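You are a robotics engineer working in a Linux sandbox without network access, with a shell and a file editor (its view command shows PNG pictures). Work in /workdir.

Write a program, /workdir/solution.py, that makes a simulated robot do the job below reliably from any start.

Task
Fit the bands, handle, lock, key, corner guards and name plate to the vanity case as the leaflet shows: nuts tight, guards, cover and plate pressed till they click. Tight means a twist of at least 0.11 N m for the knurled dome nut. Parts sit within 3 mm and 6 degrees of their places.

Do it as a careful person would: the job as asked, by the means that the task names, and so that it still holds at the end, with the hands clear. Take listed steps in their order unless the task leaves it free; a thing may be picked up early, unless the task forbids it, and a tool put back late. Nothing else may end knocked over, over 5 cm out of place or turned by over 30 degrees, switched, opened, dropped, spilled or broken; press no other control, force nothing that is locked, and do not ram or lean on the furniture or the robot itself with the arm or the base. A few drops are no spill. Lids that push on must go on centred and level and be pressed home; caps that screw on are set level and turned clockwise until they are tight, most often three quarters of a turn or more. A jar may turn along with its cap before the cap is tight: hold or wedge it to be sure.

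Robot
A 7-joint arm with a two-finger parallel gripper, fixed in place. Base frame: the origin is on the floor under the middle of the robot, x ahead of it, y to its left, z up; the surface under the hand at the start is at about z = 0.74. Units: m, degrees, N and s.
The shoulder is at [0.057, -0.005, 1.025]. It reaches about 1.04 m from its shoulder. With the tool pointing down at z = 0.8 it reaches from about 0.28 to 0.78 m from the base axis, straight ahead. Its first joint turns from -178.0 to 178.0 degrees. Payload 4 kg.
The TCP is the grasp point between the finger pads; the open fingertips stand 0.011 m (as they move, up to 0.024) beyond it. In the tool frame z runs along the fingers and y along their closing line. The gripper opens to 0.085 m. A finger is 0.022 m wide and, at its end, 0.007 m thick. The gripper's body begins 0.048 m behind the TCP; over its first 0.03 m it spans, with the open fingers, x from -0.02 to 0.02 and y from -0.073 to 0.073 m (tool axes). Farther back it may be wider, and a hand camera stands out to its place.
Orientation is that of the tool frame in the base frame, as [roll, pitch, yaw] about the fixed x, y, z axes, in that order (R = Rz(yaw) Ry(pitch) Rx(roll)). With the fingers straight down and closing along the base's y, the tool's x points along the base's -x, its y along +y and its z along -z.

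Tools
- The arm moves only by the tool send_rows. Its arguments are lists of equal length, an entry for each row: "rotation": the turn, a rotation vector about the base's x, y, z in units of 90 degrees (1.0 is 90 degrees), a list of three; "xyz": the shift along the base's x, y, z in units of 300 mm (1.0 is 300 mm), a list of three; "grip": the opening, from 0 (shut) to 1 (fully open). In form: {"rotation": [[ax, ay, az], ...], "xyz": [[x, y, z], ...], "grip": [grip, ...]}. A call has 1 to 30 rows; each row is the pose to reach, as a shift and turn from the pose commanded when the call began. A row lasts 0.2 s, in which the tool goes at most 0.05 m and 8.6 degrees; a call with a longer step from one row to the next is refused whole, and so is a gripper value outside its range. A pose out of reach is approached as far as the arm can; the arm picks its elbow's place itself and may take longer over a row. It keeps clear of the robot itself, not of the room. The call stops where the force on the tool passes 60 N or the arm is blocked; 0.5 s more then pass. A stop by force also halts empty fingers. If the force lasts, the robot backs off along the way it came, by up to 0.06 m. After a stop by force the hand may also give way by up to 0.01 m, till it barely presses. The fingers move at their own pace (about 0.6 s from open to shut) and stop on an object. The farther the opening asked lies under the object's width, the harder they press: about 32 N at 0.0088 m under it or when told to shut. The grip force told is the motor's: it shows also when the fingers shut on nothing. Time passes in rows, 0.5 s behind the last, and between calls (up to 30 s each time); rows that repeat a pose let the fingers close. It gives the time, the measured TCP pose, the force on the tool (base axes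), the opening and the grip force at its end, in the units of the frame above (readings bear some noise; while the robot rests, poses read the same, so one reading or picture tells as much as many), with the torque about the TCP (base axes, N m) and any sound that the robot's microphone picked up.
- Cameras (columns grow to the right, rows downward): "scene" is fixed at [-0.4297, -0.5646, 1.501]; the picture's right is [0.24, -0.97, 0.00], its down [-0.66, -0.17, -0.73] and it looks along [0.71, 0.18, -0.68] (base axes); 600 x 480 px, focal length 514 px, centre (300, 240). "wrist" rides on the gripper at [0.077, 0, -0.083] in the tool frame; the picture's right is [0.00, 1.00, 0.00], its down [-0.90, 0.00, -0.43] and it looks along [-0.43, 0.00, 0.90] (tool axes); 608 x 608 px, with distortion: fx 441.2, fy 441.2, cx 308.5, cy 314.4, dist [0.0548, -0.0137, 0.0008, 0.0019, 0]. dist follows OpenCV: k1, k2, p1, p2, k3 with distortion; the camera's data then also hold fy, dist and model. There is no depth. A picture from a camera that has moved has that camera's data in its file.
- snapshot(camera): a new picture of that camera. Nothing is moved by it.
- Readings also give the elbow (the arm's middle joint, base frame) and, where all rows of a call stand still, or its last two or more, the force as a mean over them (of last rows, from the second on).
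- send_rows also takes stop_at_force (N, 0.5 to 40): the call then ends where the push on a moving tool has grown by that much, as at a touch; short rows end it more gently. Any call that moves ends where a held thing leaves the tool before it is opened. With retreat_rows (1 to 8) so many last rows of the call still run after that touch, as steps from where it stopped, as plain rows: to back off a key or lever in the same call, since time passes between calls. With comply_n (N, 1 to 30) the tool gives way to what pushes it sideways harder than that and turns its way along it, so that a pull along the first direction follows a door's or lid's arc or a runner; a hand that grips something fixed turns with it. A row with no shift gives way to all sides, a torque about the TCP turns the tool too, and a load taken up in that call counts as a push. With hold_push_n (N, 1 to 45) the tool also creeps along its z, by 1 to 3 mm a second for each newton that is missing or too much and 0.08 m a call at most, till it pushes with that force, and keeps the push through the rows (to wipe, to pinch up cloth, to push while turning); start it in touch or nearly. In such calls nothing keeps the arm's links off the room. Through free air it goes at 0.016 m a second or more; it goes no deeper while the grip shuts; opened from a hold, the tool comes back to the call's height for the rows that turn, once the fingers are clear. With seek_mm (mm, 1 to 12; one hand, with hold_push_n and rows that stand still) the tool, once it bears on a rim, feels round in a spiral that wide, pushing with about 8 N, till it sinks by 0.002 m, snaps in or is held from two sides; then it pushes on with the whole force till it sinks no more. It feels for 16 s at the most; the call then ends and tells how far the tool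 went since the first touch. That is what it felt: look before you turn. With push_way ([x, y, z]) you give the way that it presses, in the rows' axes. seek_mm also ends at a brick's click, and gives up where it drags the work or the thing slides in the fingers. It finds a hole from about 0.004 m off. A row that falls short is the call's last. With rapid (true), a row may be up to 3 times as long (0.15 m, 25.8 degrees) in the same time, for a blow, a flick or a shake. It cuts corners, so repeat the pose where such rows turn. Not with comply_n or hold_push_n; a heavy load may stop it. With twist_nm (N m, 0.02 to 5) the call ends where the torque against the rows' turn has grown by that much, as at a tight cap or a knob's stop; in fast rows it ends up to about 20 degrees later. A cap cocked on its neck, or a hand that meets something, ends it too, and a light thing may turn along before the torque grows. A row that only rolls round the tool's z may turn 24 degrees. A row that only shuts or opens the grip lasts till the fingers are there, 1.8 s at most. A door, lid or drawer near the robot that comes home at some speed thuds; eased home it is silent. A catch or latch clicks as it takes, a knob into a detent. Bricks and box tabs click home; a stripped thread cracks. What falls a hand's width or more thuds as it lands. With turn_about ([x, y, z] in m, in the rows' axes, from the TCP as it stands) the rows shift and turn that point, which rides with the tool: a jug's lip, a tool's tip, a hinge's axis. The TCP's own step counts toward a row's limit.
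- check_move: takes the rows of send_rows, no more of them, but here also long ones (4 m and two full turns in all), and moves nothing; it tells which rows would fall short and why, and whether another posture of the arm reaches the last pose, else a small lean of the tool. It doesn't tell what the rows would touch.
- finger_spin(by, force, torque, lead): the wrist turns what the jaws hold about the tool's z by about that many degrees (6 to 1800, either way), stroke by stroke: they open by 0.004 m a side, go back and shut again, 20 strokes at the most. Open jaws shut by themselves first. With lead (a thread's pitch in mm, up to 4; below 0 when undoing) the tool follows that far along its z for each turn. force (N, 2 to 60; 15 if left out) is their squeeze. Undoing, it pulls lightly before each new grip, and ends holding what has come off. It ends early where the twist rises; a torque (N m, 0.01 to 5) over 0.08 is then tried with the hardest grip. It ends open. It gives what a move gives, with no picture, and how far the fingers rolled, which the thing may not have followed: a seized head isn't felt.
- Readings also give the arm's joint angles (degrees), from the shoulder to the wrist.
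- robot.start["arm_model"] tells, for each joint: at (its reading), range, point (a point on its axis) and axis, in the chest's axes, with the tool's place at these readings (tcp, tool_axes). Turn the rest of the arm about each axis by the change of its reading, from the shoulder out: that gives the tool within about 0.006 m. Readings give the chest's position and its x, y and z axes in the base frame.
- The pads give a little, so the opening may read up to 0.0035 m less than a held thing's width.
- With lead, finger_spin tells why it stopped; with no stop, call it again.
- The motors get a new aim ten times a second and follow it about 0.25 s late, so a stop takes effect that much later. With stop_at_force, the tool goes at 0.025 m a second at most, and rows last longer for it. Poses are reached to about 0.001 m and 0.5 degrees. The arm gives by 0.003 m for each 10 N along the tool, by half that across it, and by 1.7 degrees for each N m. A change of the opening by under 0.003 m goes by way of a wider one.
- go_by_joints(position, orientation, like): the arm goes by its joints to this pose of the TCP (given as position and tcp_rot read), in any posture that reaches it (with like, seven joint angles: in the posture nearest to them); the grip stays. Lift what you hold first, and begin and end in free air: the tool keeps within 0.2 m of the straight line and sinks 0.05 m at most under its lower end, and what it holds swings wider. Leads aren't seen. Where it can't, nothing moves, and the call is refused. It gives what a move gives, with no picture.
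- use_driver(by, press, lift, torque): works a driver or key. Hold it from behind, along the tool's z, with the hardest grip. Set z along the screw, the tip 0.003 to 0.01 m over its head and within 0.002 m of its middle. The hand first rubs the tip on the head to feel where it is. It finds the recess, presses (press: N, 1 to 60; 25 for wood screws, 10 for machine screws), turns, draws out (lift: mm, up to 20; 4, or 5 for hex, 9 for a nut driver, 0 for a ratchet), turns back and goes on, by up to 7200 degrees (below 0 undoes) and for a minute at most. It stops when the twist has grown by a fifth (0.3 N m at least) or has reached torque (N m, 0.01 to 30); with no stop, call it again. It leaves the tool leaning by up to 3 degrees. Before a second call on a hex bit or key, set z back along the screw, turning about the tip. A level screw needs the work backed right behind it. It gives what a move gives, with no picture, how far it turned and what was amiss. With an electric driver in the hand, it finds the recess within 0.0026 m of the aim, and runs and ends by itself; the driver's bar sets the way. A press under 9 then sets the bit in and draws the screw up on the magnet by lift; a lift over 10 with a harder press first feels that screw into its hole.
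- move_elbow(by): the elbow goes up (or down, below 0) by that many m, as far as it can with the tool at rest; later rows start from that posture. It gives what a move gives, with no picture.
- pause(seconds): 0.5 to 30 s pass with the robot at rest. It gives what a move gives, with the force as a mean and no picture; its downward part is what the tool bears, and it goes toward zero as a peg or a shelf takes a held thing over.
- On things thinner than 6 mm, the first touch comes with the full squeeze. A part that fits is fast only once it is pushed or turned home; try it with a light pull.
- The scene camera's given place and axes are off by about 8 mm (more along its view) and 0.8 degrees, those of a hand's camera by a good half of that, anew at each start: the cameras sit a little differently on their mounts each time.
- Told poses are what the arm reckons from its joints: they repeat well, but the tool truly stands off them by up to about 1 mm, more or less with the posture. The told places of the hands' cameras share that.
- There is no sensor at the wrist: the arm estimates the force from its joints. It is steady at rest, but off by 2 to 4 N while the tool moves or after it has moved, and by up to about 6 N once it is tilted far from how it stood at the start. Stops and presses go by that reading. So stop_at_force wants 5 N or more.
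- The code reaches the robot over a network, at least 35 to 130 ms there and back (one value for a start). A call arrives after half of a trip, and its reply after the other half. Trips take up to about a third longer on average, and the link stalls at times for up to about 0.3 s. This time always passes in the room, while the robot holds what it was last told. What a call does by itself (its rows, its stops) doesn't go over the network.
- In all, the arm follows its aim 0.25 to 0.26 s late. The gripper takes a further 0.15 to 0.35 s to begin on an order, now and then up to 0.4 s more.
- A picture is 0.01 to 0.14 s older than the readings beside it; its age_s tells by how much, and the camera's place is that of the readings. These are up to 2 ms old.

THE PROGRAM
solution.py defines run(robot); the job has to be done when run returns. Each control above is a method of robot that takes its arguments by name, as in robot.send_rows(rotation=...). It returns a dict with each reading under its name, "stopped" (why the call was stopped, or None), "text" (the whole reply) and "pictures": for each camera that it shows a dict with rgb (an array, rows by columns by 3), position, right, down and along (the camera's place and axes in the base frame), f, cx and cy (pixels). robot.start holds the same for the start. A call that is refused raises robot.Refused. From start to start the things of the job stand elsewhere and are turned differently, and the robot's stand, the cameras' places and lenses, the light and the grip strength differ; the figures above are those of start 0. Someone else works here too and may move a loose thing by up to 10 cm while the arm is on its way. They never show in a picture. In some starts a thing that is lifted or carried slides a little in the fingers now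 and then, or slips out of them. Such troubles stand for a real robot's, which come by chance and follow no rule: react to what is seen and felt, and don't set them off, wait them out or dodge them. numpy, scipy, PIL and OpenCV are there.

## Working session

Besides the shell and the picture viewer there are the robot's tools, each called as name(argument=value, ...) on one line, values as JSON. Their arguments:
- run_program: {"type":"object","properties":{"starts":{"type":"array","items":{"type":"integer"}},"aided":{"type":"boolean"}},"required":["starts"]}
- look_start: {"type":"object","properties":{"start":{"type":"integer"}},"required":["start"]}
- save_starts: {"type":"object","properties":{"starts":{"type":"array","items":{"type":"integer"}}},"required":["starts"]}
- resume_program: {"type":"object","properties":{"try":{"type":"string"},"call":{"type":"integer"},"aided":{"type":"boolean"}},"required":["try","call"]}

Start 0 reads:
time: 0.0
position: [0.4199, -0.3459, 1.0773]
tcp_rot: [-179.8, 0.1, -179.9]
wrist_force: [0.0, 0.0, 0.0]
wrist_torque: [0.0, 0.0, 0.0]
gripper_width: 0.0851
grip_force: 0.2
joint angles: [-32.2, 26.3, 20.3, 67.5, -8.8, 87.5, -129.0]
elbow: [0.217, -0.1049, 1.4012]
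chest position: [0.0002, 0.0001, 1.0249]
chest axes: [[1.0, 0.0004, 0.0], [-0.0004, 1.0, 0.0], [0.0, 0.0, 1.0]]
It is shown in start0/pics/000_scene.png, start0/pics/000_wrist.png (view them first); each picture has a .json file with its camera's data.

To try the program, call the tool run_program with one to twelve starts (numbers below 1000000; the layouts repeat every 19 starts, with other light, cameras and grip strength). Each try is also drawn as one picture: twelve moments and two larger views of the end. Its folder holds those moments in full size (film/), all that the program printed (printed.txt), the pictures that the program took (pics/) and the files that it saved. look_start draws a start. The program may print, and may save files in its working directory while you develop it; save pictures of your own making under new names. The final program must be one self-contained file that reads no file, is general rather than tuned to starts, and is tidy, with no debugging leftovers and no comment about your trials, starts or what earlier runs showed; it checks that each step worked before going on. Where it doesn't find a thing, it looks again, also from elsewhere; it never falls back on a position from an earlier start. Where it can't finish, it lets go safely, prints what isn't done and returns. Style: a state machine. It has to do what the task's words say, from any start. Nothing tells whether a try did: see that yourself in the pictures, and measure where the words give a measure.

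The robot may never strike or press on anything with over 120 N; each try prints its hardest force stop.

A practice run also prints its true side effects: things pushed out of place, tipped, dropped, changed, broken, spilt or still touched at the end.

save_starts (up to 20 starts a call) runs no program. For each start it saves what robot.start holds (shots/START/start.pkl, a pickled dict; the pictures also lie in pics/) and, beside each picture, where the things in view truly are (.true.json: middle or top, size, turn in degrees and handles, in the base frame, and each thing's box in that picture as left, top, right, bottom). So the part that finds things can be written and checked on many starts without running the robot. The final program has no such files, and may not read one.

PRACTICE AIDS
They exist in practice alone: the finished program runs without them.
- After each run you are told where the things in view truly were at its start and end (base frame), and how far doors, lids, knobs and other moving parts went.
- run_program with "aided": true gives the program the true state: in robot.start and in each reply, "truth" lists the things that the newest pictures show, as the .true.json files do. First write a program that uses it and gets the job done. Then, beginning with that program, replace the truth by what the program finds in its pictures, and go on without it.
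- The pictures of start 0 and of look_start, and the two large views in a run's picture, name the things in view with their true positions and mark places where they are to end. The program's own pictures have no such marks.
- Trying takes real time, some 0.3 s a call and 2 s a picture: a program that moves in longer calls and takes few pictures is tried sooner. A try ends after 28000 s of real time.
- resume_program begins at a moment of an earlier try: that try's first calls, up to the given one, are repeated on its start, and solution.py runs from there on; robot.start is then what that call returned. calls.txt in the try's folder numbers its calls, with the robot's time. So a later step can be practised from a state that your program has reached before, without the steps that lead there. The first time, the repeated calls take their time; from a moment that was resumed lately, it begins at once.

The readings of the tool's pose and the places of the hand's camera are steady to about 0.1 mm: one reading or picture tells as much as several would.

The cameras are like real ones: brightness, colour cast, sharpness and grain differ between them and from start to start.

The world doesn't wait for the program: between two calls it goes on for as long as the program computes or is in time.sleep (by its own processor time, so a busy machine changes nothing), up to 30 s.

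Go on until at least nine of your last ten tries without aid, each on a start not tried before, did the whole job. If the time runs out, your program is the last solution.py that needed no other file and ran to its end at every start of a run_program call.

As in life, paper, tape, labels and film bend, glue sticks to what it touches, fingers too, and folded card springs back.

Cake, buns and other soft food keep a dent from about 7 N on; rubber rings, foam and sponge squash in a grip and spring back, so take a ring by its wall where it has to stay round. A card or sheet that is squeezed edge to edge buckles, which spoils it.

```bash
cd /workdir; ls -laR . | head -50; cat start0/pics/*.json; nproc; free -g; python3 -V
```

```text
.:
total 16
drwxr-xr-x  4 agent agent 4096 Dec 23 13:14 .
drwxr-xr-x 22 root  root  4096 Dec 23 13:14 ..
drwxr-xr-x  2 agent agent 4096 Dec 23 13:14 pics
drwxr-xr-x  3 agent agent 4096 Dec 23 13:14 start0

./pics:
total 8
drwxr-xr-x 2 agent agent 4096 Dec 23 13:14 .
drwxr-xr-x 4 agent agent 4096 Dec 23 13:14 ..

./start0:
total 12
drwxr-xr-x 3 agent agent 4096 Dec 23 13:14 .
drwxr-xr-x 4 agent agent 4096 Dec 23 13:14 ..
drwxr-xr-x 2 agent agent 4096 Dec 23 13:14 pics

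./start0/pics:
total 936
drwxr-xr-x 2 agent agent   4096 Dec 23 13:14 .
drwxr-xr-x 3 agent agent   4096 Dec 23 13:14 ..
-rw-r--r-- 1 agent agent    197 Jan  1  1970 000_scene.json
-rw-r--r-- 1 agent agent 415182 Jan  1  1970 000_scene.png
-rw-r--r-- 1 agent agent    276 Jan  1  1970 000_wrist.json
-rw-r--r-- 1 agent agent 523623 Jan  1  1970 000_wrist.png
{"position": [-0.4297, -0.5646, 1.501], "right": [0.2434, -0.9699, 0.0], "down": [-0.6586, -0.1653, -0.7341], "along": [0.712, 0.1787, -0.679], "f": 514.1, "cx": 300.0, "cy": 240.0, "age_s": 0.052}{"position": [0.3437, -0.3466, 1.1606], "right": [-0.0017, 1.0, -0.0029], "down": [0.9027, 0.0028, 0.4303], "along": [0.4303, -0.0019, -0.9027], "f": 441.2, "cx": 308.5, "cy": 314.4, "fy": 441.2, "dist": [0.0548, -0.0137, 0.0008, 0.0019, 0], "model": "radial", "age_s": 0.038}2
               total        used        free      shared  buff/cache   available
Mem:               3           0           3           0           0           3
Swap:              0           0           0
Python 3.13.15
```

View /workdir/start0/pics/000_scene.png

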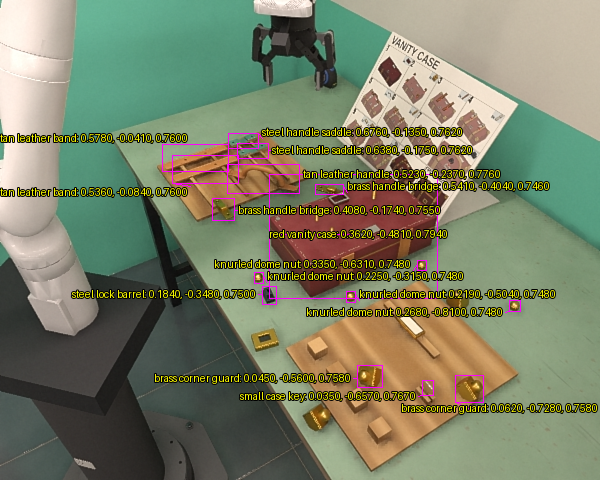

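View /workdir/start0/pics/000_wrist.png

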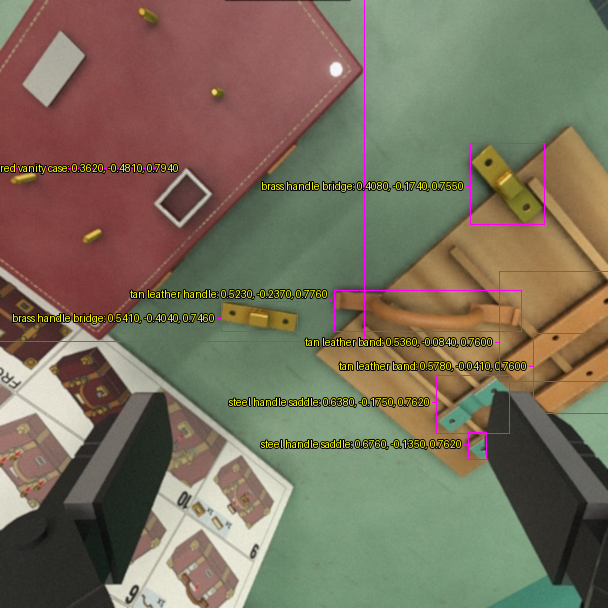

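save_starts(starts=[0,1,2,3,4,5,6,7,8,9,10,11,12,13,14,15,16,17,18])

```text
shots/0: start.pkl, pics/000_scene.true.json, pics/000_wrist.true.json
shots/1: start.pkl, pics/000_scene.true.json, pics/000_wrist.true.json
shots/2: start.pkl, pics/000_scene.true.json, pics/000_wrist.true.json
shots/3: start.pkl, pics/000_scene.true.json, pics/000_wrist.true.json
shots/4: start.pkl, pics/000_scene.true.json, pics/000_wrist.true.json
shots/5: start.pkl, pics/000_scene.true.json, pics/000_wrist.true.json
shots/6: start.pkl, pics/000_scene.true.json, pics/000_wrist.true.json
shots/7: start.pkl, pics/000_scene.true.json, pics/000_wrist.true.json
shots/8: start.pkl, pics/000_scene.true.json, pics/000_wrist.true.json
shots/9: start.pkl, pics/000_scene.true.json, pics/000_wrist.true.json
shots/10: start.pkl, pics/000_scene.true.json, pics/000_wrist.true.json
shots/11: start.pkl, pics/000_scene.true.json, pics/000_wrist.true.json
shots/12: start.pkl, pics/000_scene.true.json, pics/000_wrist.true.json
shots/13: start.pkl, pics/000_scene.true.json, pics/000_wrist.true.json
shots/14: start.pkl, pics/000_scene.true.json, pics/000_wrist.true.json
shots/15: start.pkl, pics/000_scene.true.json, pics/000_wrist.true.json
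shots/16: start.pkl, pics/000_scene.true.json, pics/000_wrist.true.json
shots/17: start.pkl, pics/000_scene.true.json, pics/000_wrist.true.json
shots/18: start.pkl, pics/000_scene.true.json, pics/000_wrist.true.json
```

```bash
cd /workdir; ls -R shots/0; cat shots/0/pics/000_scene.true.json; echo; echo; cat shots/0/pics/000_wrist.true.json; echo; python3 -c "
import pickle
s=pickle.load(open('shots/0/start.pkl','rb'))
for k,v in s.items():
    if k=='pictures':
        for c,p in v.items(): print(c,{a:(b if a!='rgb' else b.shape) for a,b in p.items()})
    else: print(k,v)
"; pip list 2>/dev/null; which gcc g++ cc
```

```text
shots/0:
pics
start.pkl

shots/0/pics:
000_scene.json
000_scene.png
000_scene.true.json
000_wrist.json
000_wrist.png
000_wrist.true.json
{"time_s": 0.0, "things": [{"name": "red vanity case", "centre": [0.362, -0.481, 0.794], "size": [0.3, 0.17, 0.108], "yaw": 133.0, "tilt": 0, "foot_top_z": [0.74, 0.847], "box": [269, 174, 437, 298]}, {"name": "tan leather band", "centre": [0.578, -0.041, 0.76], "size": [0.028, 0.17, 0.004], "yaw": -134.0, "tilt": 0, "foot_top_z": [0.758, 0.762], "box": [162, 144, 228, 171]}, {"name": "tan leather band", "centre": [0.536, -0.084, 0.76], "size": [0.028, 0.17, 0.004], "yaw": -134.0, "tilt": 0, "foot_top_z": [0.758, 0.762], "box": [172, 155, 238, 183]}, {"name": "tan leather handle", "centre": [0.523, -0.237, 0.776], "size": [0.18, 0.018, 0.051], "yaw": -94.0, "tilt": 6, "foot_top_z": [0.744, 0.809], "box": [227, 164, 299, 193]}, {"name": "brass handle bridge", "centre": [0.408, -0.174, 0.755], "size": [0.02, 0.078, 0.012], "yaw": 136.0, "tilt": 0, "foot_top_z": [0.749, 0.761], "box": [212, 198, 234, 220]}, {"name": "brass handle bridge", "centre": [0.541, -0.404, 0.746], "size": [0.02, 0.078, 0.012], "yaw": -10.0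, "tilt": 0, "foot_top_z": [0.74, 0.752], "box": [315, 184, 343, 194]}, {"name": "steel lock barrel", "centre": [0.184, -0.348, 0.75], "size": [0.03, 0.018, 0.021], "yaw": 37.0, "tilt": 0, "foot_top_z": [0.74, 0.761], "box": [262, 286, 276, 304]}, {"name": "small case key", "centre": [0.035, -0.657, 0.767], "size": [0.022, 0.002, 0.036], "yaw": -135.0, "tilt": 2, "foot_top_z": [0.749, 0.785], "box": [422, 380, 433, 395]}, {"name": "steel handle saddle", "centre": [0.638, -0.175, 0.762], "size": [0.022, 0.078, 0.008], "yaw": -134.0, "tilt": 0, "foot_top_z": [0.758, 0.766], "box": [237, 143, 268, 158]}, {"name": "steel handle saddle", "centre": [0.676, -0.135, 0.762], "size": [0.022, 0.078, 0.008], "yaw": -134.0, "tilt": 0, "foot_top_z": [0.758, 0.766], "box": [228, 133, 258, 148]}, {"name": "brass corner guard", "centre": [0.062, -0.728, 0.758], "size": [0.031, 0.031, 0.034], "yaw": 48.0, "tilt": 42, "foot_top_z": [0.731, 0.785], "box": [455, 375, 483, 402]}, {"name": "brass corner guard", "centre": [0.045, -0.56, 0.758], "size": [0.031, 0.031, 0.034], "yaw": -107.0, "tilt": 42, "foot_top_z": [0.731, 0.785], "box": [357, 365, 382, 387]}, {"name": "knurled dome nut", "centre": [0.225, -0.315, 0.748], "size": [0.018, 0.018, 0.016], "yaw": -155.0, "tilt": 0, "foot_top_z": [0.74, 0.755], "box": [254, 272, 263, 283]}, {"name": "knurled dome nut", "centre": [0.335, -0.631, 0.748], "size": [0.018, 0.018, 0.016], "yaw": -154.0, "tilt": 0, "foot_top_z": [0.74, 0.755], "box": [417, 260, 426, 270]}, {"name": "knurled dome nut", "centre": [0.268, -0.81, 0.748], "size": [0.018, 0.018, 0.016], "yaw": -62.0, "tilt": 0, "foot_top_z": [0.74, 0.755], "box": [509, 300, 520, 311]}, {"name": "knurled dome nut", "centre": [0.219, -0.504, 0.748], "size": [0.018, 0.018, 0.016], "yaw": 176.0, "tilt":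 0, "foot_top_z": [0.74, 0.755], "box": [346, 291, 355, 302]}]}

{"time_s": 0.0, "things": [{"name": "red vanity case", "centre": [0.362, -0.481, 0.794], "size": [0.3, 0.17, 0.108], "yaw": 133.0, "tilt": 0, "foot_top_z": [0.74, 0.847], "box": [-9, -4, 364, 341]}, {"name": "tan leather band", "centre": [0.578, -0.041, 0.76], "size": [0.028, 0.17, 0.004], "yaw": -134.0, "tilt": 0, "foot_top_z": [0.758, 0.762], "box": [533, 333, 625, 413]}, {"name": "tan leather band", "centre": [0.536, -0.084, 0.76], "size": [0.028, 0.17, 0.004], "yaw": -134.0, "tilt": 0, "foot_top_z": [0.758, 0.762], "box": [499, 271, 625, 381]}, {"name": "tan leather handle", "centre": [0.523, -0.237, 0.776], "size": [0.18, 0.018, 0.051], "yaw": -94.0, "tilt": 6, "foot_top_z": [0.744, 0.809], "box": [334, 290, 521, 331]}, {"name": "brass handle bridge", "centre": [0.408, -0.174, 0.755], "size": [0.02, 0.078, 0.012], "yaw": 136.0, "tilt": 0, "foot_top_z": [0.749, 0.761], "box": [470, 143, 544, 224]}, {"name": "brass handle bridge", "centre": [0.541, -0.404, 0.746], "size": [0.02, 0.078, 0.012], "yaw": -10.0, "tilt": 0, "foot_top_z": [0.74, 0.752], "box": [221, 301, 297, 331]}, {"name": "steel lock barrel", "centre": [0.184, -0.348, 0.75], "size": [0.03, 0.018, 0.021], "yaw": 37.0, "tilt": 0, "foot_top_z": [0.74, 0.761]}, {"name": "small case key", "centre": [0.035, -0.657, 0.767], "size": [0.022, 0.002, 0.036], "yaw": -135.0, "tilt": 2, "foot_top_z": [0.749, 0.785]}, {"name": "steel handle saddle", "centre": [0.638, -0.175, 0.762], "size": [0.022, 0.078, 0.008], "yaw": -134.0, "tilt": 0, "foot_top_z": [0.758, 0.766], "box": [436, 375, 509, 433]}, {"name": "steel handle saddle", "centre": [0.676, -0.135, 0.762], "size": [0.022, 0.078, 0.008], "yaw": -134.0, "tilt": 0, "foot_top_z": [0.758, 0.766], "box": [468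, 432, 486, 459]}, {"name": "brass corner guard", "centre": [0.062, -0.728, 0.758], "size": [0.031, 0.031, 0.034], "yaw": 48.0, "tilt": 42, "foot_top_z": [0.731, 0.785]}, {"name": "brass corner guard", "centre": [0.045, -0.56, 0.758], "size": [0.031, 0.031, 0.034], "yaw": -107.0, "tilt": 42, "foot_top_z": [0.731, 0.785]}, {"name": "knurled dome nut", "centre": [0.225, -0.315, 0.748], "size": [0.018, 0.018, 0.016], "yaw": -155.0, "tilt": 0, "foot_top_z": [0.74, 0.755]}, {"name": "knurled dome nut", "centre": [0.335, -0.631, 0.748], "size": [0.018, 0.018, 0.016], "yaw": -154.0, "tilt": 0, "foot_top_z": [0.74, 0.755]}, {"name": "knurled dome nut", "centre": [0.268, -0.81, 0.748], "size": [0.018, 0.018, 0.016], "yaw": -62.0, "tilt": 0, "foot_top_z": [0.74, 0.755]}, {"name": "knurled dome nut", "centre": [0.219, -0.504, 0.748], "size": [0.018, 0.018, 0.016], "yaw": 176.0, "tilt": 0, "foot_top_z": [0.74, 0.755]}]}
stopped None
text time: 0.0
position: [0.4199, -0.3459, 1.0773]
tcp_rot: [-179.8, 0.1, -179.9]
wrist_force: [0.0, 0.0, 0.0]
wrist_torque: [0.0, 0.0, 0.0]
gripper_width: 0.0851
grip_force: 0.2
joint angles: [-32.2, 26.3, 20.3, 67.5, -8.8, 87.5, -129.0]
elbow: [0.217, -0.1049, 1.4012]
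chest position: [0.0002, 0.0001, 1.0249]
chest axes: [[1.0, 0.0004, 0.0], [-0.0004, 1.0, 0.0], [0.0, 0.0, 1.0]]
time 0.0
position [0.4199, -0.3459, 1.0773]
tcp_rot [-179.8, 0.1, -179.9]
wrist_force [0.0, 0.0, 0.0]
wrist_torque [0.0, 0.0, 0.0]
gripper_width 0.0851
grip_force 0.2
joint angles [-32.2, 26.3, 20.3, 67.5, -8.8, 87.5, -129.0]
elbow [0.217, -0.1049, 1.4012]
chest position [0.0002, 0.0001, 1.0249]
chest axes [[1.0, 0.0004, 0.0], [-0.0004, 1.0, 0.0], [0.0, 0.0, 1.0]]
scene {'position': array([-0.4297, -0.5646,  1.501 ]), 'right': array([ 0.2434, -0.9699,  0.    ]), 'down': array([-0.6586, -0.1653, -0.7341]), 'along': array([ 0.712 ,  0.1787, -0.679 ]), 'f': 514.1, 'cx': 300.0, 'cy': 240.0, 'age_s': 0.052, 'rgb': (480, 600, 3)}
wrist {'position': array([ 0.3437, -0.3466,  1.1606]), 'right': array([-0.0017,  1.    , -0.0029]), 'down': array([0.9027, 0.0028, 0.4303]), 'along': array([ 0.4303, -0.0019, -0.9027]), 'f': 441.2, 'cx': 308.5, 'cy': 314.4, 'fy': 441.2, 'dist': array([ 0.0548, -0.0137,  0.0008,  0.0019,  0.    ]), 'model': 'radial', 'age_s': 0.038, 'rgb': (608, 608, 3)}
arm_model {'at': [-32.22, 26.33, 20.33, 67.5, -8.81, 87.48, -129.0], 'range': [[-175.0, 175.0], [-126.0, 126.0], [-175.0, 175.0], [2.0, 145.0], [-175.0, 175.0], [-117.0, 117.0], [-175.0, 175.0]], 'point': [[0.06, 0.0, -0.1284], [0.0571, -0.0045, 0.0], [0.1327, -0.0597, 0.1886], [0.2165, -0.1054, 0.3761], [0.3525, -0.2632, 0.3666], [0.4193, -0.3453, 0.3622], [0.4196, -0.3456, 0.1947]], 'axis': [[0.0, 0.0, 1.0], [0.5332, 0.846, 0.0], [-0.3752, 0.2365, -0.8963], [0.7634, 0.6273, -0.1541], [-0.6294, 0.776, 0.0412], [0.7767, 0.6299, -0.0011], [-0.0009, 0.0029, 1.0]], 'slides': [False, False, False, False, False, False, False], 'tcp': [0.4197, -0.3461, 0.0527], 'tool_axes': [[-1.0, -0.0007, -0.0009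], [-0.0007, 1.0, -0.0029], [0.0009, -0.0029, -1.0]]}which: no gcc in (/usr/local/sbin:/usr/local/bin:/usr/sbin:/usr/bin:/sbin:/bin)
which: no g++ in (/usr/local/sbin:/usr/local/bin:/usr/sbin:/usr/bin:/sbin:/bin)
which: no cc in (/usr/local/sbin:/usr/local/bin:/usr/sbin:/usr/bin:/sbin:/bin)
```

```bash
cd /workdir; python3 -c "
import numpy, scipy, cv2, PIL; print(numpy.__version__, scipy.__version__, cv2.__version__, PIL.__version__)
import pkgutil; print([m.name for m in pkgutil.iter_modules() if 'site-packages' in str(m.module_finder)])
"
python3 -c "
import json
for s in range(19):
    t=json.load(open(f'shots/{s}/pics/000_scene.true.json'))['things']
    print('---',s,len(t))
    if s<6:
      for o in t: print('  ',o['name'],o['centre'],o['size'],o['yaw'],o['tilt'],o['foot_top_z'], {k:v for k,v in o.items() if k not in ('name','centre','size','yaw','tilt','foot_top_z','box')})
    else: print(t[0])
"
python3 -c "
from PIL import Image
for k in range(0,19,6):
    W=Image.new('RGB',(1800,960))
    for i in range(6):
        if k+i<19: W.paste(Image.open(f'shots/{k+i}/pics/000_scene.png'),((i%3)*600,(i//3)*480))
    W.save(f'pics/m{k}.png')
"
```

```text
2.3.5 1.16.1 4.12.0 12.3.0
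['OpenGL', 'PIL', 'absl', 'etils', 'fsspec', 'glfw', 'importlib_resources', 'mujoco', 'numpy', 'scipy', 'typing_extensions', 'zipp']
--- 0 16
   red vanity case [0.362, -0.481, 0.794] [0.3, 0.17, 0.108] 133.0 0 [0.74, 0.847] {}
   tan leather band [0.578, -0.041, 0.76] [0.028, 0.17, 0.004] -134.0 0 [0.758, 0.762] {}
   tan leather band [0.536, -0.084, 0.76] [0.028, 0.17, 0.004] -134.0 0 [0.758, 0.762] {}
   tan leather handle [0.523, -0.237, 0.776] [0.18, 0.018, 0.051] -94.0 6 [0.744, 0.809] {}
   brass handle bridge [0.408, -0.174, 0.755] [0.02, 0.078, 0.012] 136.0 0 [0.749, 0.761] {}
   brass handle bridge [0.541, -0.404, 0.746] [0.02, 0.078, 0.012] -10.0 0 [0.74, 0.752] {}
   steel lock barrel [0.184, -0.348, 0.75] [0.03, 0.018, 0.021] 37.0 0 [0.74, 0.761] {}
   small case key [0.035, -0.657, 0.767] [0.022, 0.002, 0.036] -135.0 2 [0.749, 0.785] {}
   steel handle saddle [0.638, -0.175, 0.762] [0.022, 0.078, 0.008] -134.0 0 [0.758, 0.766] {}
   steel handle saddle [0.676, -0.135, 0.762] [0.022, 0.078, 0.008] -134.0 0 [0.758, 0.766] {}
   brass corner guard [0.062, -0.728, 0.758] [0.031, 0.031, 0.034] 48.0 42 [0.731, 0.785] {}
   brass corner guard [0.045, -0.56, 0.758] [0.031, 0.031, 0.034] -107.0 42 [0.731, 0.785] {}
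   knurled dome nut [0.225, -0.315, 0.748] [0.018, 0.018, 0.016] -155.0 0 [0.74, 0.755] {}
   knurled dome nut [0.335, -0.631, 0.748] [0.018, 0.018, 0.016] -154.0 0 [0.74, 0.755] {}
   knurled dome nut [0.268, -0.81, 0.748] [0.018, 0.018, 0.016] -62.0 0 [0.74, 0.755] {}
   knurled dome nut [0.219, -0.504, 0.748] [0.018, 0.018, 0.016] 176.0 0 [0.74, 0.755] {}
--- 1 16
   red vanity case [0.451, -0.451, 0.794] [0.3, 0.17, 0.108] -135.0 0 [0.74, 0.847] {}
   tan leather band [0.699, -0.07, 0.76] [0.028, 0.17, 0.004] -131.0 0 [0.758, 0.762] {}
   tan leather band [0.659, -0.115, 0.76] [0.028, 0.17, 0.004] -131.0 0 [0.758, 0.762] {}
   tan leather handle [0.294, -0.24, 0.764] [0.18, 0.018, 0.051] -20.0 0 [0.738, 0.789] {}
   brass handle bridge [0.765, -0.308, 0.755] [0.02, 0.078, 0.012] 67.0 0 [0.749, 0.761] {}
   brass handle bridge [0.531, -0.127, 0.756] [0.02, 0.078, 0.012] -114.0 11 [0.743, 0.77] {}
   steel lock barrel [0.006, -0.735, 0.75] [0.03, 0.018, 0.021] -77.0 0 [0.74, 0.761] {}
   small case key [0.07, -0.621, 0.767] [0.022, 0.002, 0.036] -135.0 2 [0.749, 0.785] {}
   steel handle saddle [0.765, -0.201, 0.762] [0.022, 0.078, 0.008] -131.0 0 [0.758, 0.766] {}
   steel handle saddle [0.801, -0.159, 0.762] [0.022, 0.078, 0.008] -131.0 0 [0.758, 0.766] {}
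   brass corner guard [0.21, -0.417, 0.749] [0.031, 0.031, 0.034] -165.0 42 [0.722, 0.776] {}
   brass corner guard [0.19, -0.544, 0.758] [0.031, 0.031, 0.034] 123.0 42 [0.731, 0.785] {}
   knurled dome nut [0.253, -0.382, 0.748] [0.018, 0.018, 0.016] -157.0 0 [0.74, 0.755] {}
   knurled dome nut [0.354, -0.809, 0.748] [0.018, 0.018, 0.016] 77.0 0 [0.74, 0.755] {}
   knurled dome nut [-0.051, -0.627, 0.748] [0.018, 0.018, 0.016] 147.0 0 [0.74, 0.755] {}
   knurled dome nut [0.064, -0.584, 0.757] [0.018, 0.018, 0.016] 48.0 0 [0.749, 0.764] {}
--- 2 16
   red vanity case [0.522, -0.38, 0.794] [0.3, 0.17, 0.108] -135.0 0 [0.74, 0.847] {}
   tan leather band [0.655, 0.084, 0.76] [0.028, 0.17, 0.004] -131.0 0 [0.758, 0.762] {}
   tan leather band [0.616, 0.039, 0.76] [0.028, 0.17, 0.004] -131.0 0 [0.758, 0.762] {}
   tan leather handle [0.47, -0.098, 0.77] [0.18, 0.018, 0.051] 35.0 4 [0.738, 0.801] {}
   brass handle bridge [0.728, -0.195, 0.746] [0.02, 0.078, 0.012] 121.0 0 [0.74, 0.752] {}
   brass handle bridge [0.491, -0.206, 0.746] [0.02, 0.078, 0.012] 170.0 0 [0.74, 0.752] {}
   steel lock barrel [0.274, -0.23, 0.75] [0.03, 0.018, 0.021] 76.0 0 [0.74, 0.761] {}
   steel handle saddle [0.722, -0.046, 0.762] [0.022, 0.078, 0.008] -131.0 0 [0.758, 0.766] {}
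   steel handle saddle [0.758, -0.004, 0.762] [0.022, 0.078, 0.008] -131.0 0 [0.758, 0.766] {}
   brass corner guard [0.267, -0.54, 0.758] [0.031, 0.031, 0.034] -57.0 42 [0.731, 0.785] {}
   brass corner guard [0.167, -0.66, 0.749] [0.031, 0.031, 0.034] 96.0 42 [0.722, 0.776] {}
   knurled dome nut [0.169, -0.536, 0.757] [0.018, 0.018, 0.016] -146.0 0 [0.749, 0.764] {}
   knurled dome nut [0.081, -0.516, 0.757] [0.018, 0.018, 0.016] 6.0 0 [0.749, 0.764] {}
   knurled dome nut [0.195, -0.443, 0.757] [0.018, 0.018, 0.016] -97.0 0 [0.749, 0.764] {}
   knurled dome nut [0.147, -0.471, 0.757] [0.018, 0.018, 0.016] -15.0 0 [0.749, 0.764] {}
   name plate [0.251, -0.483, 0.761] [0.05, 0.024, 0.007] -133.0 0 [0.758, 0.765] {}
--- 3 16
   red vanity case [0.524, 0.002, 0.794] [0.3, 0.17, 0.108] 10.0 0 [0.74, 0.847] {}
   tan leather band [0.387, 0.405, 0.76] [0.028, 0.17, 0.004] -91.0 0 [0.758, 0.762] {}
   tan leather band [0.386, 0.345, 0.76] [0.028, 0.17, 0.004] -91.0 0 [0.758, 0.762] {}
   tan leather handle [0.645, 0.259, 0.764] [0.18, 0.018, 0.051] 77.0 0 [0.738, 0.789] {}
   brass handle bridge [0.458, 0.199, 0.76] [0.02, 0.078, 0.012] -101.0 8 [0.749, 0.771] {}
   brass handle bridge [0.258, 0.199, 0.746] [0.02, 0.078, 0.012] -175.0 0 [0.74, 0.752] {}
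   steel lock barrel [0.382, -0.33, 0.759] [0.03, 0.018, 0.021] -98.0 0 [0.749, 0.77] {}
   small case key [0.439, -0.34, 0.767] [0.022, 0.002, 0.036] -90.0 2 [0.749, 0.785] {}
   steel handle saddle [0.522, 0.348, 0.762] [0.022, 0.078, 0.008] -91.0 0 [0.758, 0.766] {}
   steel handle saddle [0.523, 0.403, 0.762] [0.022, 0.078, 0.008] -91.0 0 [0.758, 0.766] {}
   brass corner guard [0.287, -0.231, 0.753] [0.031, 0.031, 0.034] 128.0 24 [0.729, 0.778] {}
   brass corner guard [0.283, -0.026, 0.749] [0.031, 0.031, 0.034] 144.0 42 [0.722, 0.776] {}
   knurled dome nut [0.325, -0.433, 0.748] [0.018, 0.018, 0.016] -6.0 0 [0.74, 0.755] {}
   knurled dome nut [0.705, -0.191, 0.748] [0.018, 0.018, 0.016] -74.0 0 [0.74, 0.755] {}
   knurled dome nut [0.527, -0.368, 0.757] [0.018, 0.018, 0.016] 28.0 0 [0.749, 0.764] {}
   knurled dome nut [0.642, -0.163, 0.748] [0.018, 0.018, 0.016] 146.0 0 [0.74, 0.755] {}
--- 4 16
   red vanity case [0.428, -0.512, 0.794] [0.3, 0.17, 0.108] -129.0 0 [0.74, 0.847] {}
   tan leather band [0.626, -0.059, 0.76] [0.028, 0.17, 0.004] -136.0 0 [0.758, 0.762] {}
   tan leather band [0.583, -0.101, 0.76] [0.028, 0.17, 0.004] -136.0 0 [0.758, 0.762] {}
   tan leather handle [0.674, -0.267, 0.774] [0.18, 0.018, 0.051] -34.0 7 [0.738, 0.81] {}
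   brass handle bridge [0.32, -0.186, 0.746] [0.02, 0.078, 0.012] 169.0 0 [0.74, 0.752] {}
   brass handle bridge [0.434, -0.283, 0.746] [0.02, 0.078, 0.012] 72.0 0 [0.74, 0.752] {}
   steel lock barrel [0.056, -0.838, 0.75] [0.03, 0.018, 0.021] -78.0 0 [0.74, 0.761] {}
   small case key [0.025, -0.662, 0.767] [0.022, 0.002, 0.036] -132.0 2 [0.749, 0.785] {}
   steel handle saddle [0.682, -0.195, 0.762] [0.022, 0.078, 0.008] -136.0 0 [0.758, 0.766] {}
   steel handle saddle [0.721, -0.156, 0.762] [0.022, 0.078, 0.008] -136.0 0 [0.758, 0.766] {}
   brass corner guard [0.266, -0.715, 0.749] [0.031, 0.031, 0.034] 163.0 42 [0.722, 0.776] {}
   brass corner guard [0.215, -0.356, 0.749] [0.031, 0.031, 0.034] -109.0 42 [0.722, 0.776] {}
   knurled dome nut [0.127, -0.69, 0.757] [0.018, 0.018, 0.016] 130.0 0 [0.749, 0.764] {}
   knurled dome nut [0.191, -0.457, 0.748] [0.018, 0.018, 0.016] -27.0 0 [0.74, 0.755] {}
   knurled dome nut [0.152, -0.756, 0.757] [0.018, 0.018, 0.016] 104.0 0 [0.749, 0.764] {}
   knurled dome nut [0.257, -0.415, 0.748] [0.018, 0.018, 0.016] 140.0 0 [0.74, 0.755] {}
--- 5 16
   red vanity case [0.338, -0.342, 0.794] [0.3, 0.17, 0.108] -52.0 0 [0.74, 0.847] {}
   tan leather band [0.73, -0.026, 0.76] [0.028, 0.17, 0.004] -132.0 0 [0.758, 0.762] {}
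   tan leather band [0.689, -0.07, 0.76] [0.028, 0.17, 0.004] -132.0 0 [0.758, 0.762] {}
   tan leather handle [0.56, -0.191, 0.775] [0.18, 0.018, 0.051] 88.0 8 [0.738, 0.813] {}
   brass handle bridge [0.583, -0.327, 0.746] [0.02, 0.078, 0.012] -57.0 0 [0.74, 0.752] {}
   brass handle bridge [0.751, 0.038, 0.751] [0.02, 0.078, 0.012] -19.0 8 [0.74, 0.763] {}
   steel lock barrel [-0.039, -0.59, 0.75] [0.03, 0.018, 0.021] -42.0 0 [0.74, 0.761] {}
   small case key [0.105, -0.586, 0.767] [0.022, 0.002, 0.036] -135.0 2 [0.749, 0.785] {}
   steel handle saddle [0.793, -0.159, 0.762] [0.022, 0.078, 0.008] -132.0 0 [0.758, 0.766] {}
   steel handle saddle [0.83, -0.118, 0.762] [0.022, 0.078, 0.008] -132.0 0 [0.758, 0.766] {}
   brass corner guard [0.03, -0.429, 0.749] [0.031, 0.031, 0.034] 31.0 42 [0.722, 0.776] {}
   brass corner guard [0.058, -0.649, 0.749] [0.031, 0.031, 0.034] 180.0 42 [0.722, 0.776] {}
   knurled dome nut [0.171, -0.674, 0.757] [0.018, 0.018, 0.016] 141.0 0 [0.749, 0.764] {}
   knurled dome nut [0.403, -0.627, 0.748] [0.018, 0.018, 0.016] 68.0 0 [0.74, 0.755] {}
   knurled dome nut [0.191, -0.645, 0.757] [0.018, 0.018, 0.016] -140.0 0 [0.749, 0.764] {}
   knurled dome nut [-0.02, -0.467, 0.748] [0.018, 0.018, 0.016] -90.0 0 [0.74, 0.755] {}
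--- 6 16
{'name': 'red vanity case', 'centre': [0.36, -0.283, 0.794], 'size': [0.3, 0.17, 0.108], 'yaw': -91.0, 'tilt': 0, 'foot_top_z': [0.74, 0.847], 'box': [199, 195, 338, 282]}
--- 7 16
{'name': 'red vanity case', 'centre': [0.487, -0.486, 0.794], 'size': [0.3, 0.17, 0.108], 'yaw': -135.0, 'tilt': 0, 'foot_top_z': [0.74, 0.847], 'box': [269, 129, 413, 248]}
--- 8 16
{'name': 'red vanity case', 'centre': [0.381, -0.451, 0.794], 'size': [0.3, 0.17, 0.108], 'yaw': -135.0, 'tilt': 0, 'foot_top_z': [0.74, 0.847], 'box': [268, 162, 423, 279]}
--- 9 16
{'name': 'red vanity case', 'centre': [0.458, 0.171, 0.794], 'size': [0.3, 0.17, 0.108], 'yaw': 20.0, 'tilt': 0, 'foot_top_z': [0.74, 0.847], 'box': [255, 172, 403, 271]}
--- 10 16
{'name': 'red vanity case', 'centre': [0.416, -0.416, 0.794], 'size': [0.3, 0.17, 0.108], 'yaw': -135.0, 'tilt': 0, 'foot_top_z': [0.74, 0.847], 'box': [264, 166, 413, 294]}
--- 11 16
{'name': 'red vanity case', 'centre': [0.416, -0.416, 0.794], 'size': [0.3, 0.17, 0.108], 'yaw': -135.0, 'tilt': 0, 'foot_top_z': [0.74, 0.847], 'box': [289, 149, 414, 283]}
--- 12 16
{'name': 'red vanity case', 'centre': [0.487, -0.416, 0.794], 'size': [0.3, 0.17, 0.108], 'yaw': -135.0, 'tilt': 0, 'foot_top_z': [0.74, 0.847], 'box': [259, 159, 404, 276]}
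--- 13 16
{'name': 'red vanity case', 'centre': [0.421, -0.372, 0.794], 'size': [0.3, 0.17, 0.108], 'yaw': -58.0, 'tilt': 0, 'foot_top_z': [0.74, 0.847], 'box': [226, 195, 366, 292]}
--- 14 16
{'name': 'red vanity case', 'centre': [0.522, -0.38, 0.794], 'size': [0.3, 0.17, 0.108], 'yaw': -135.0, 'tilt': 0, 'foot_top_z': [0.74, 0.847], 'box': [293, 152, 423, 274]}
--- 15 16
{'name': 'red vanity case', 'centre': [0.487, -0.416, 0.794], 'size': [0.3, 0.17, 0.108], 'yaw': -135.0, 'tilt': 0, 'foot_top_z': [0.74, 0.847], 'box': [127, 115, 283, 259]}
--- 16 16
{'name': 'red vanity case', 'centre': [0.451, -0.38, 0.794], 'size': [0.3, 0.17, 0.108], 'yaw': -135.0, 'tilt': 0, 'foot_top_z': [0.74, 0.847], 'box': [294, 149, 415, 269]}
--- 17 16
{'name': 'red vanity case', 'centre': [0.551, -0.003, 0.794], 'size': [0.3, 0.17, 0.108], 'yaw': 15.0, 'tilt': 0, 'foot_top_z': [0.74, 0.847], 'box': [222, 170, 373, 281]}
--- 18 16
{'name': 'red vanity case', 'centre': [0.404, -0.322, 0.794], 'size': [0.3, 0.17, 0.108], 'yaw': 34.0, 'tilt': 0, 'foot_top_z': [0.74, 0.847], 'box': [270, 164, 374, 275]}
```

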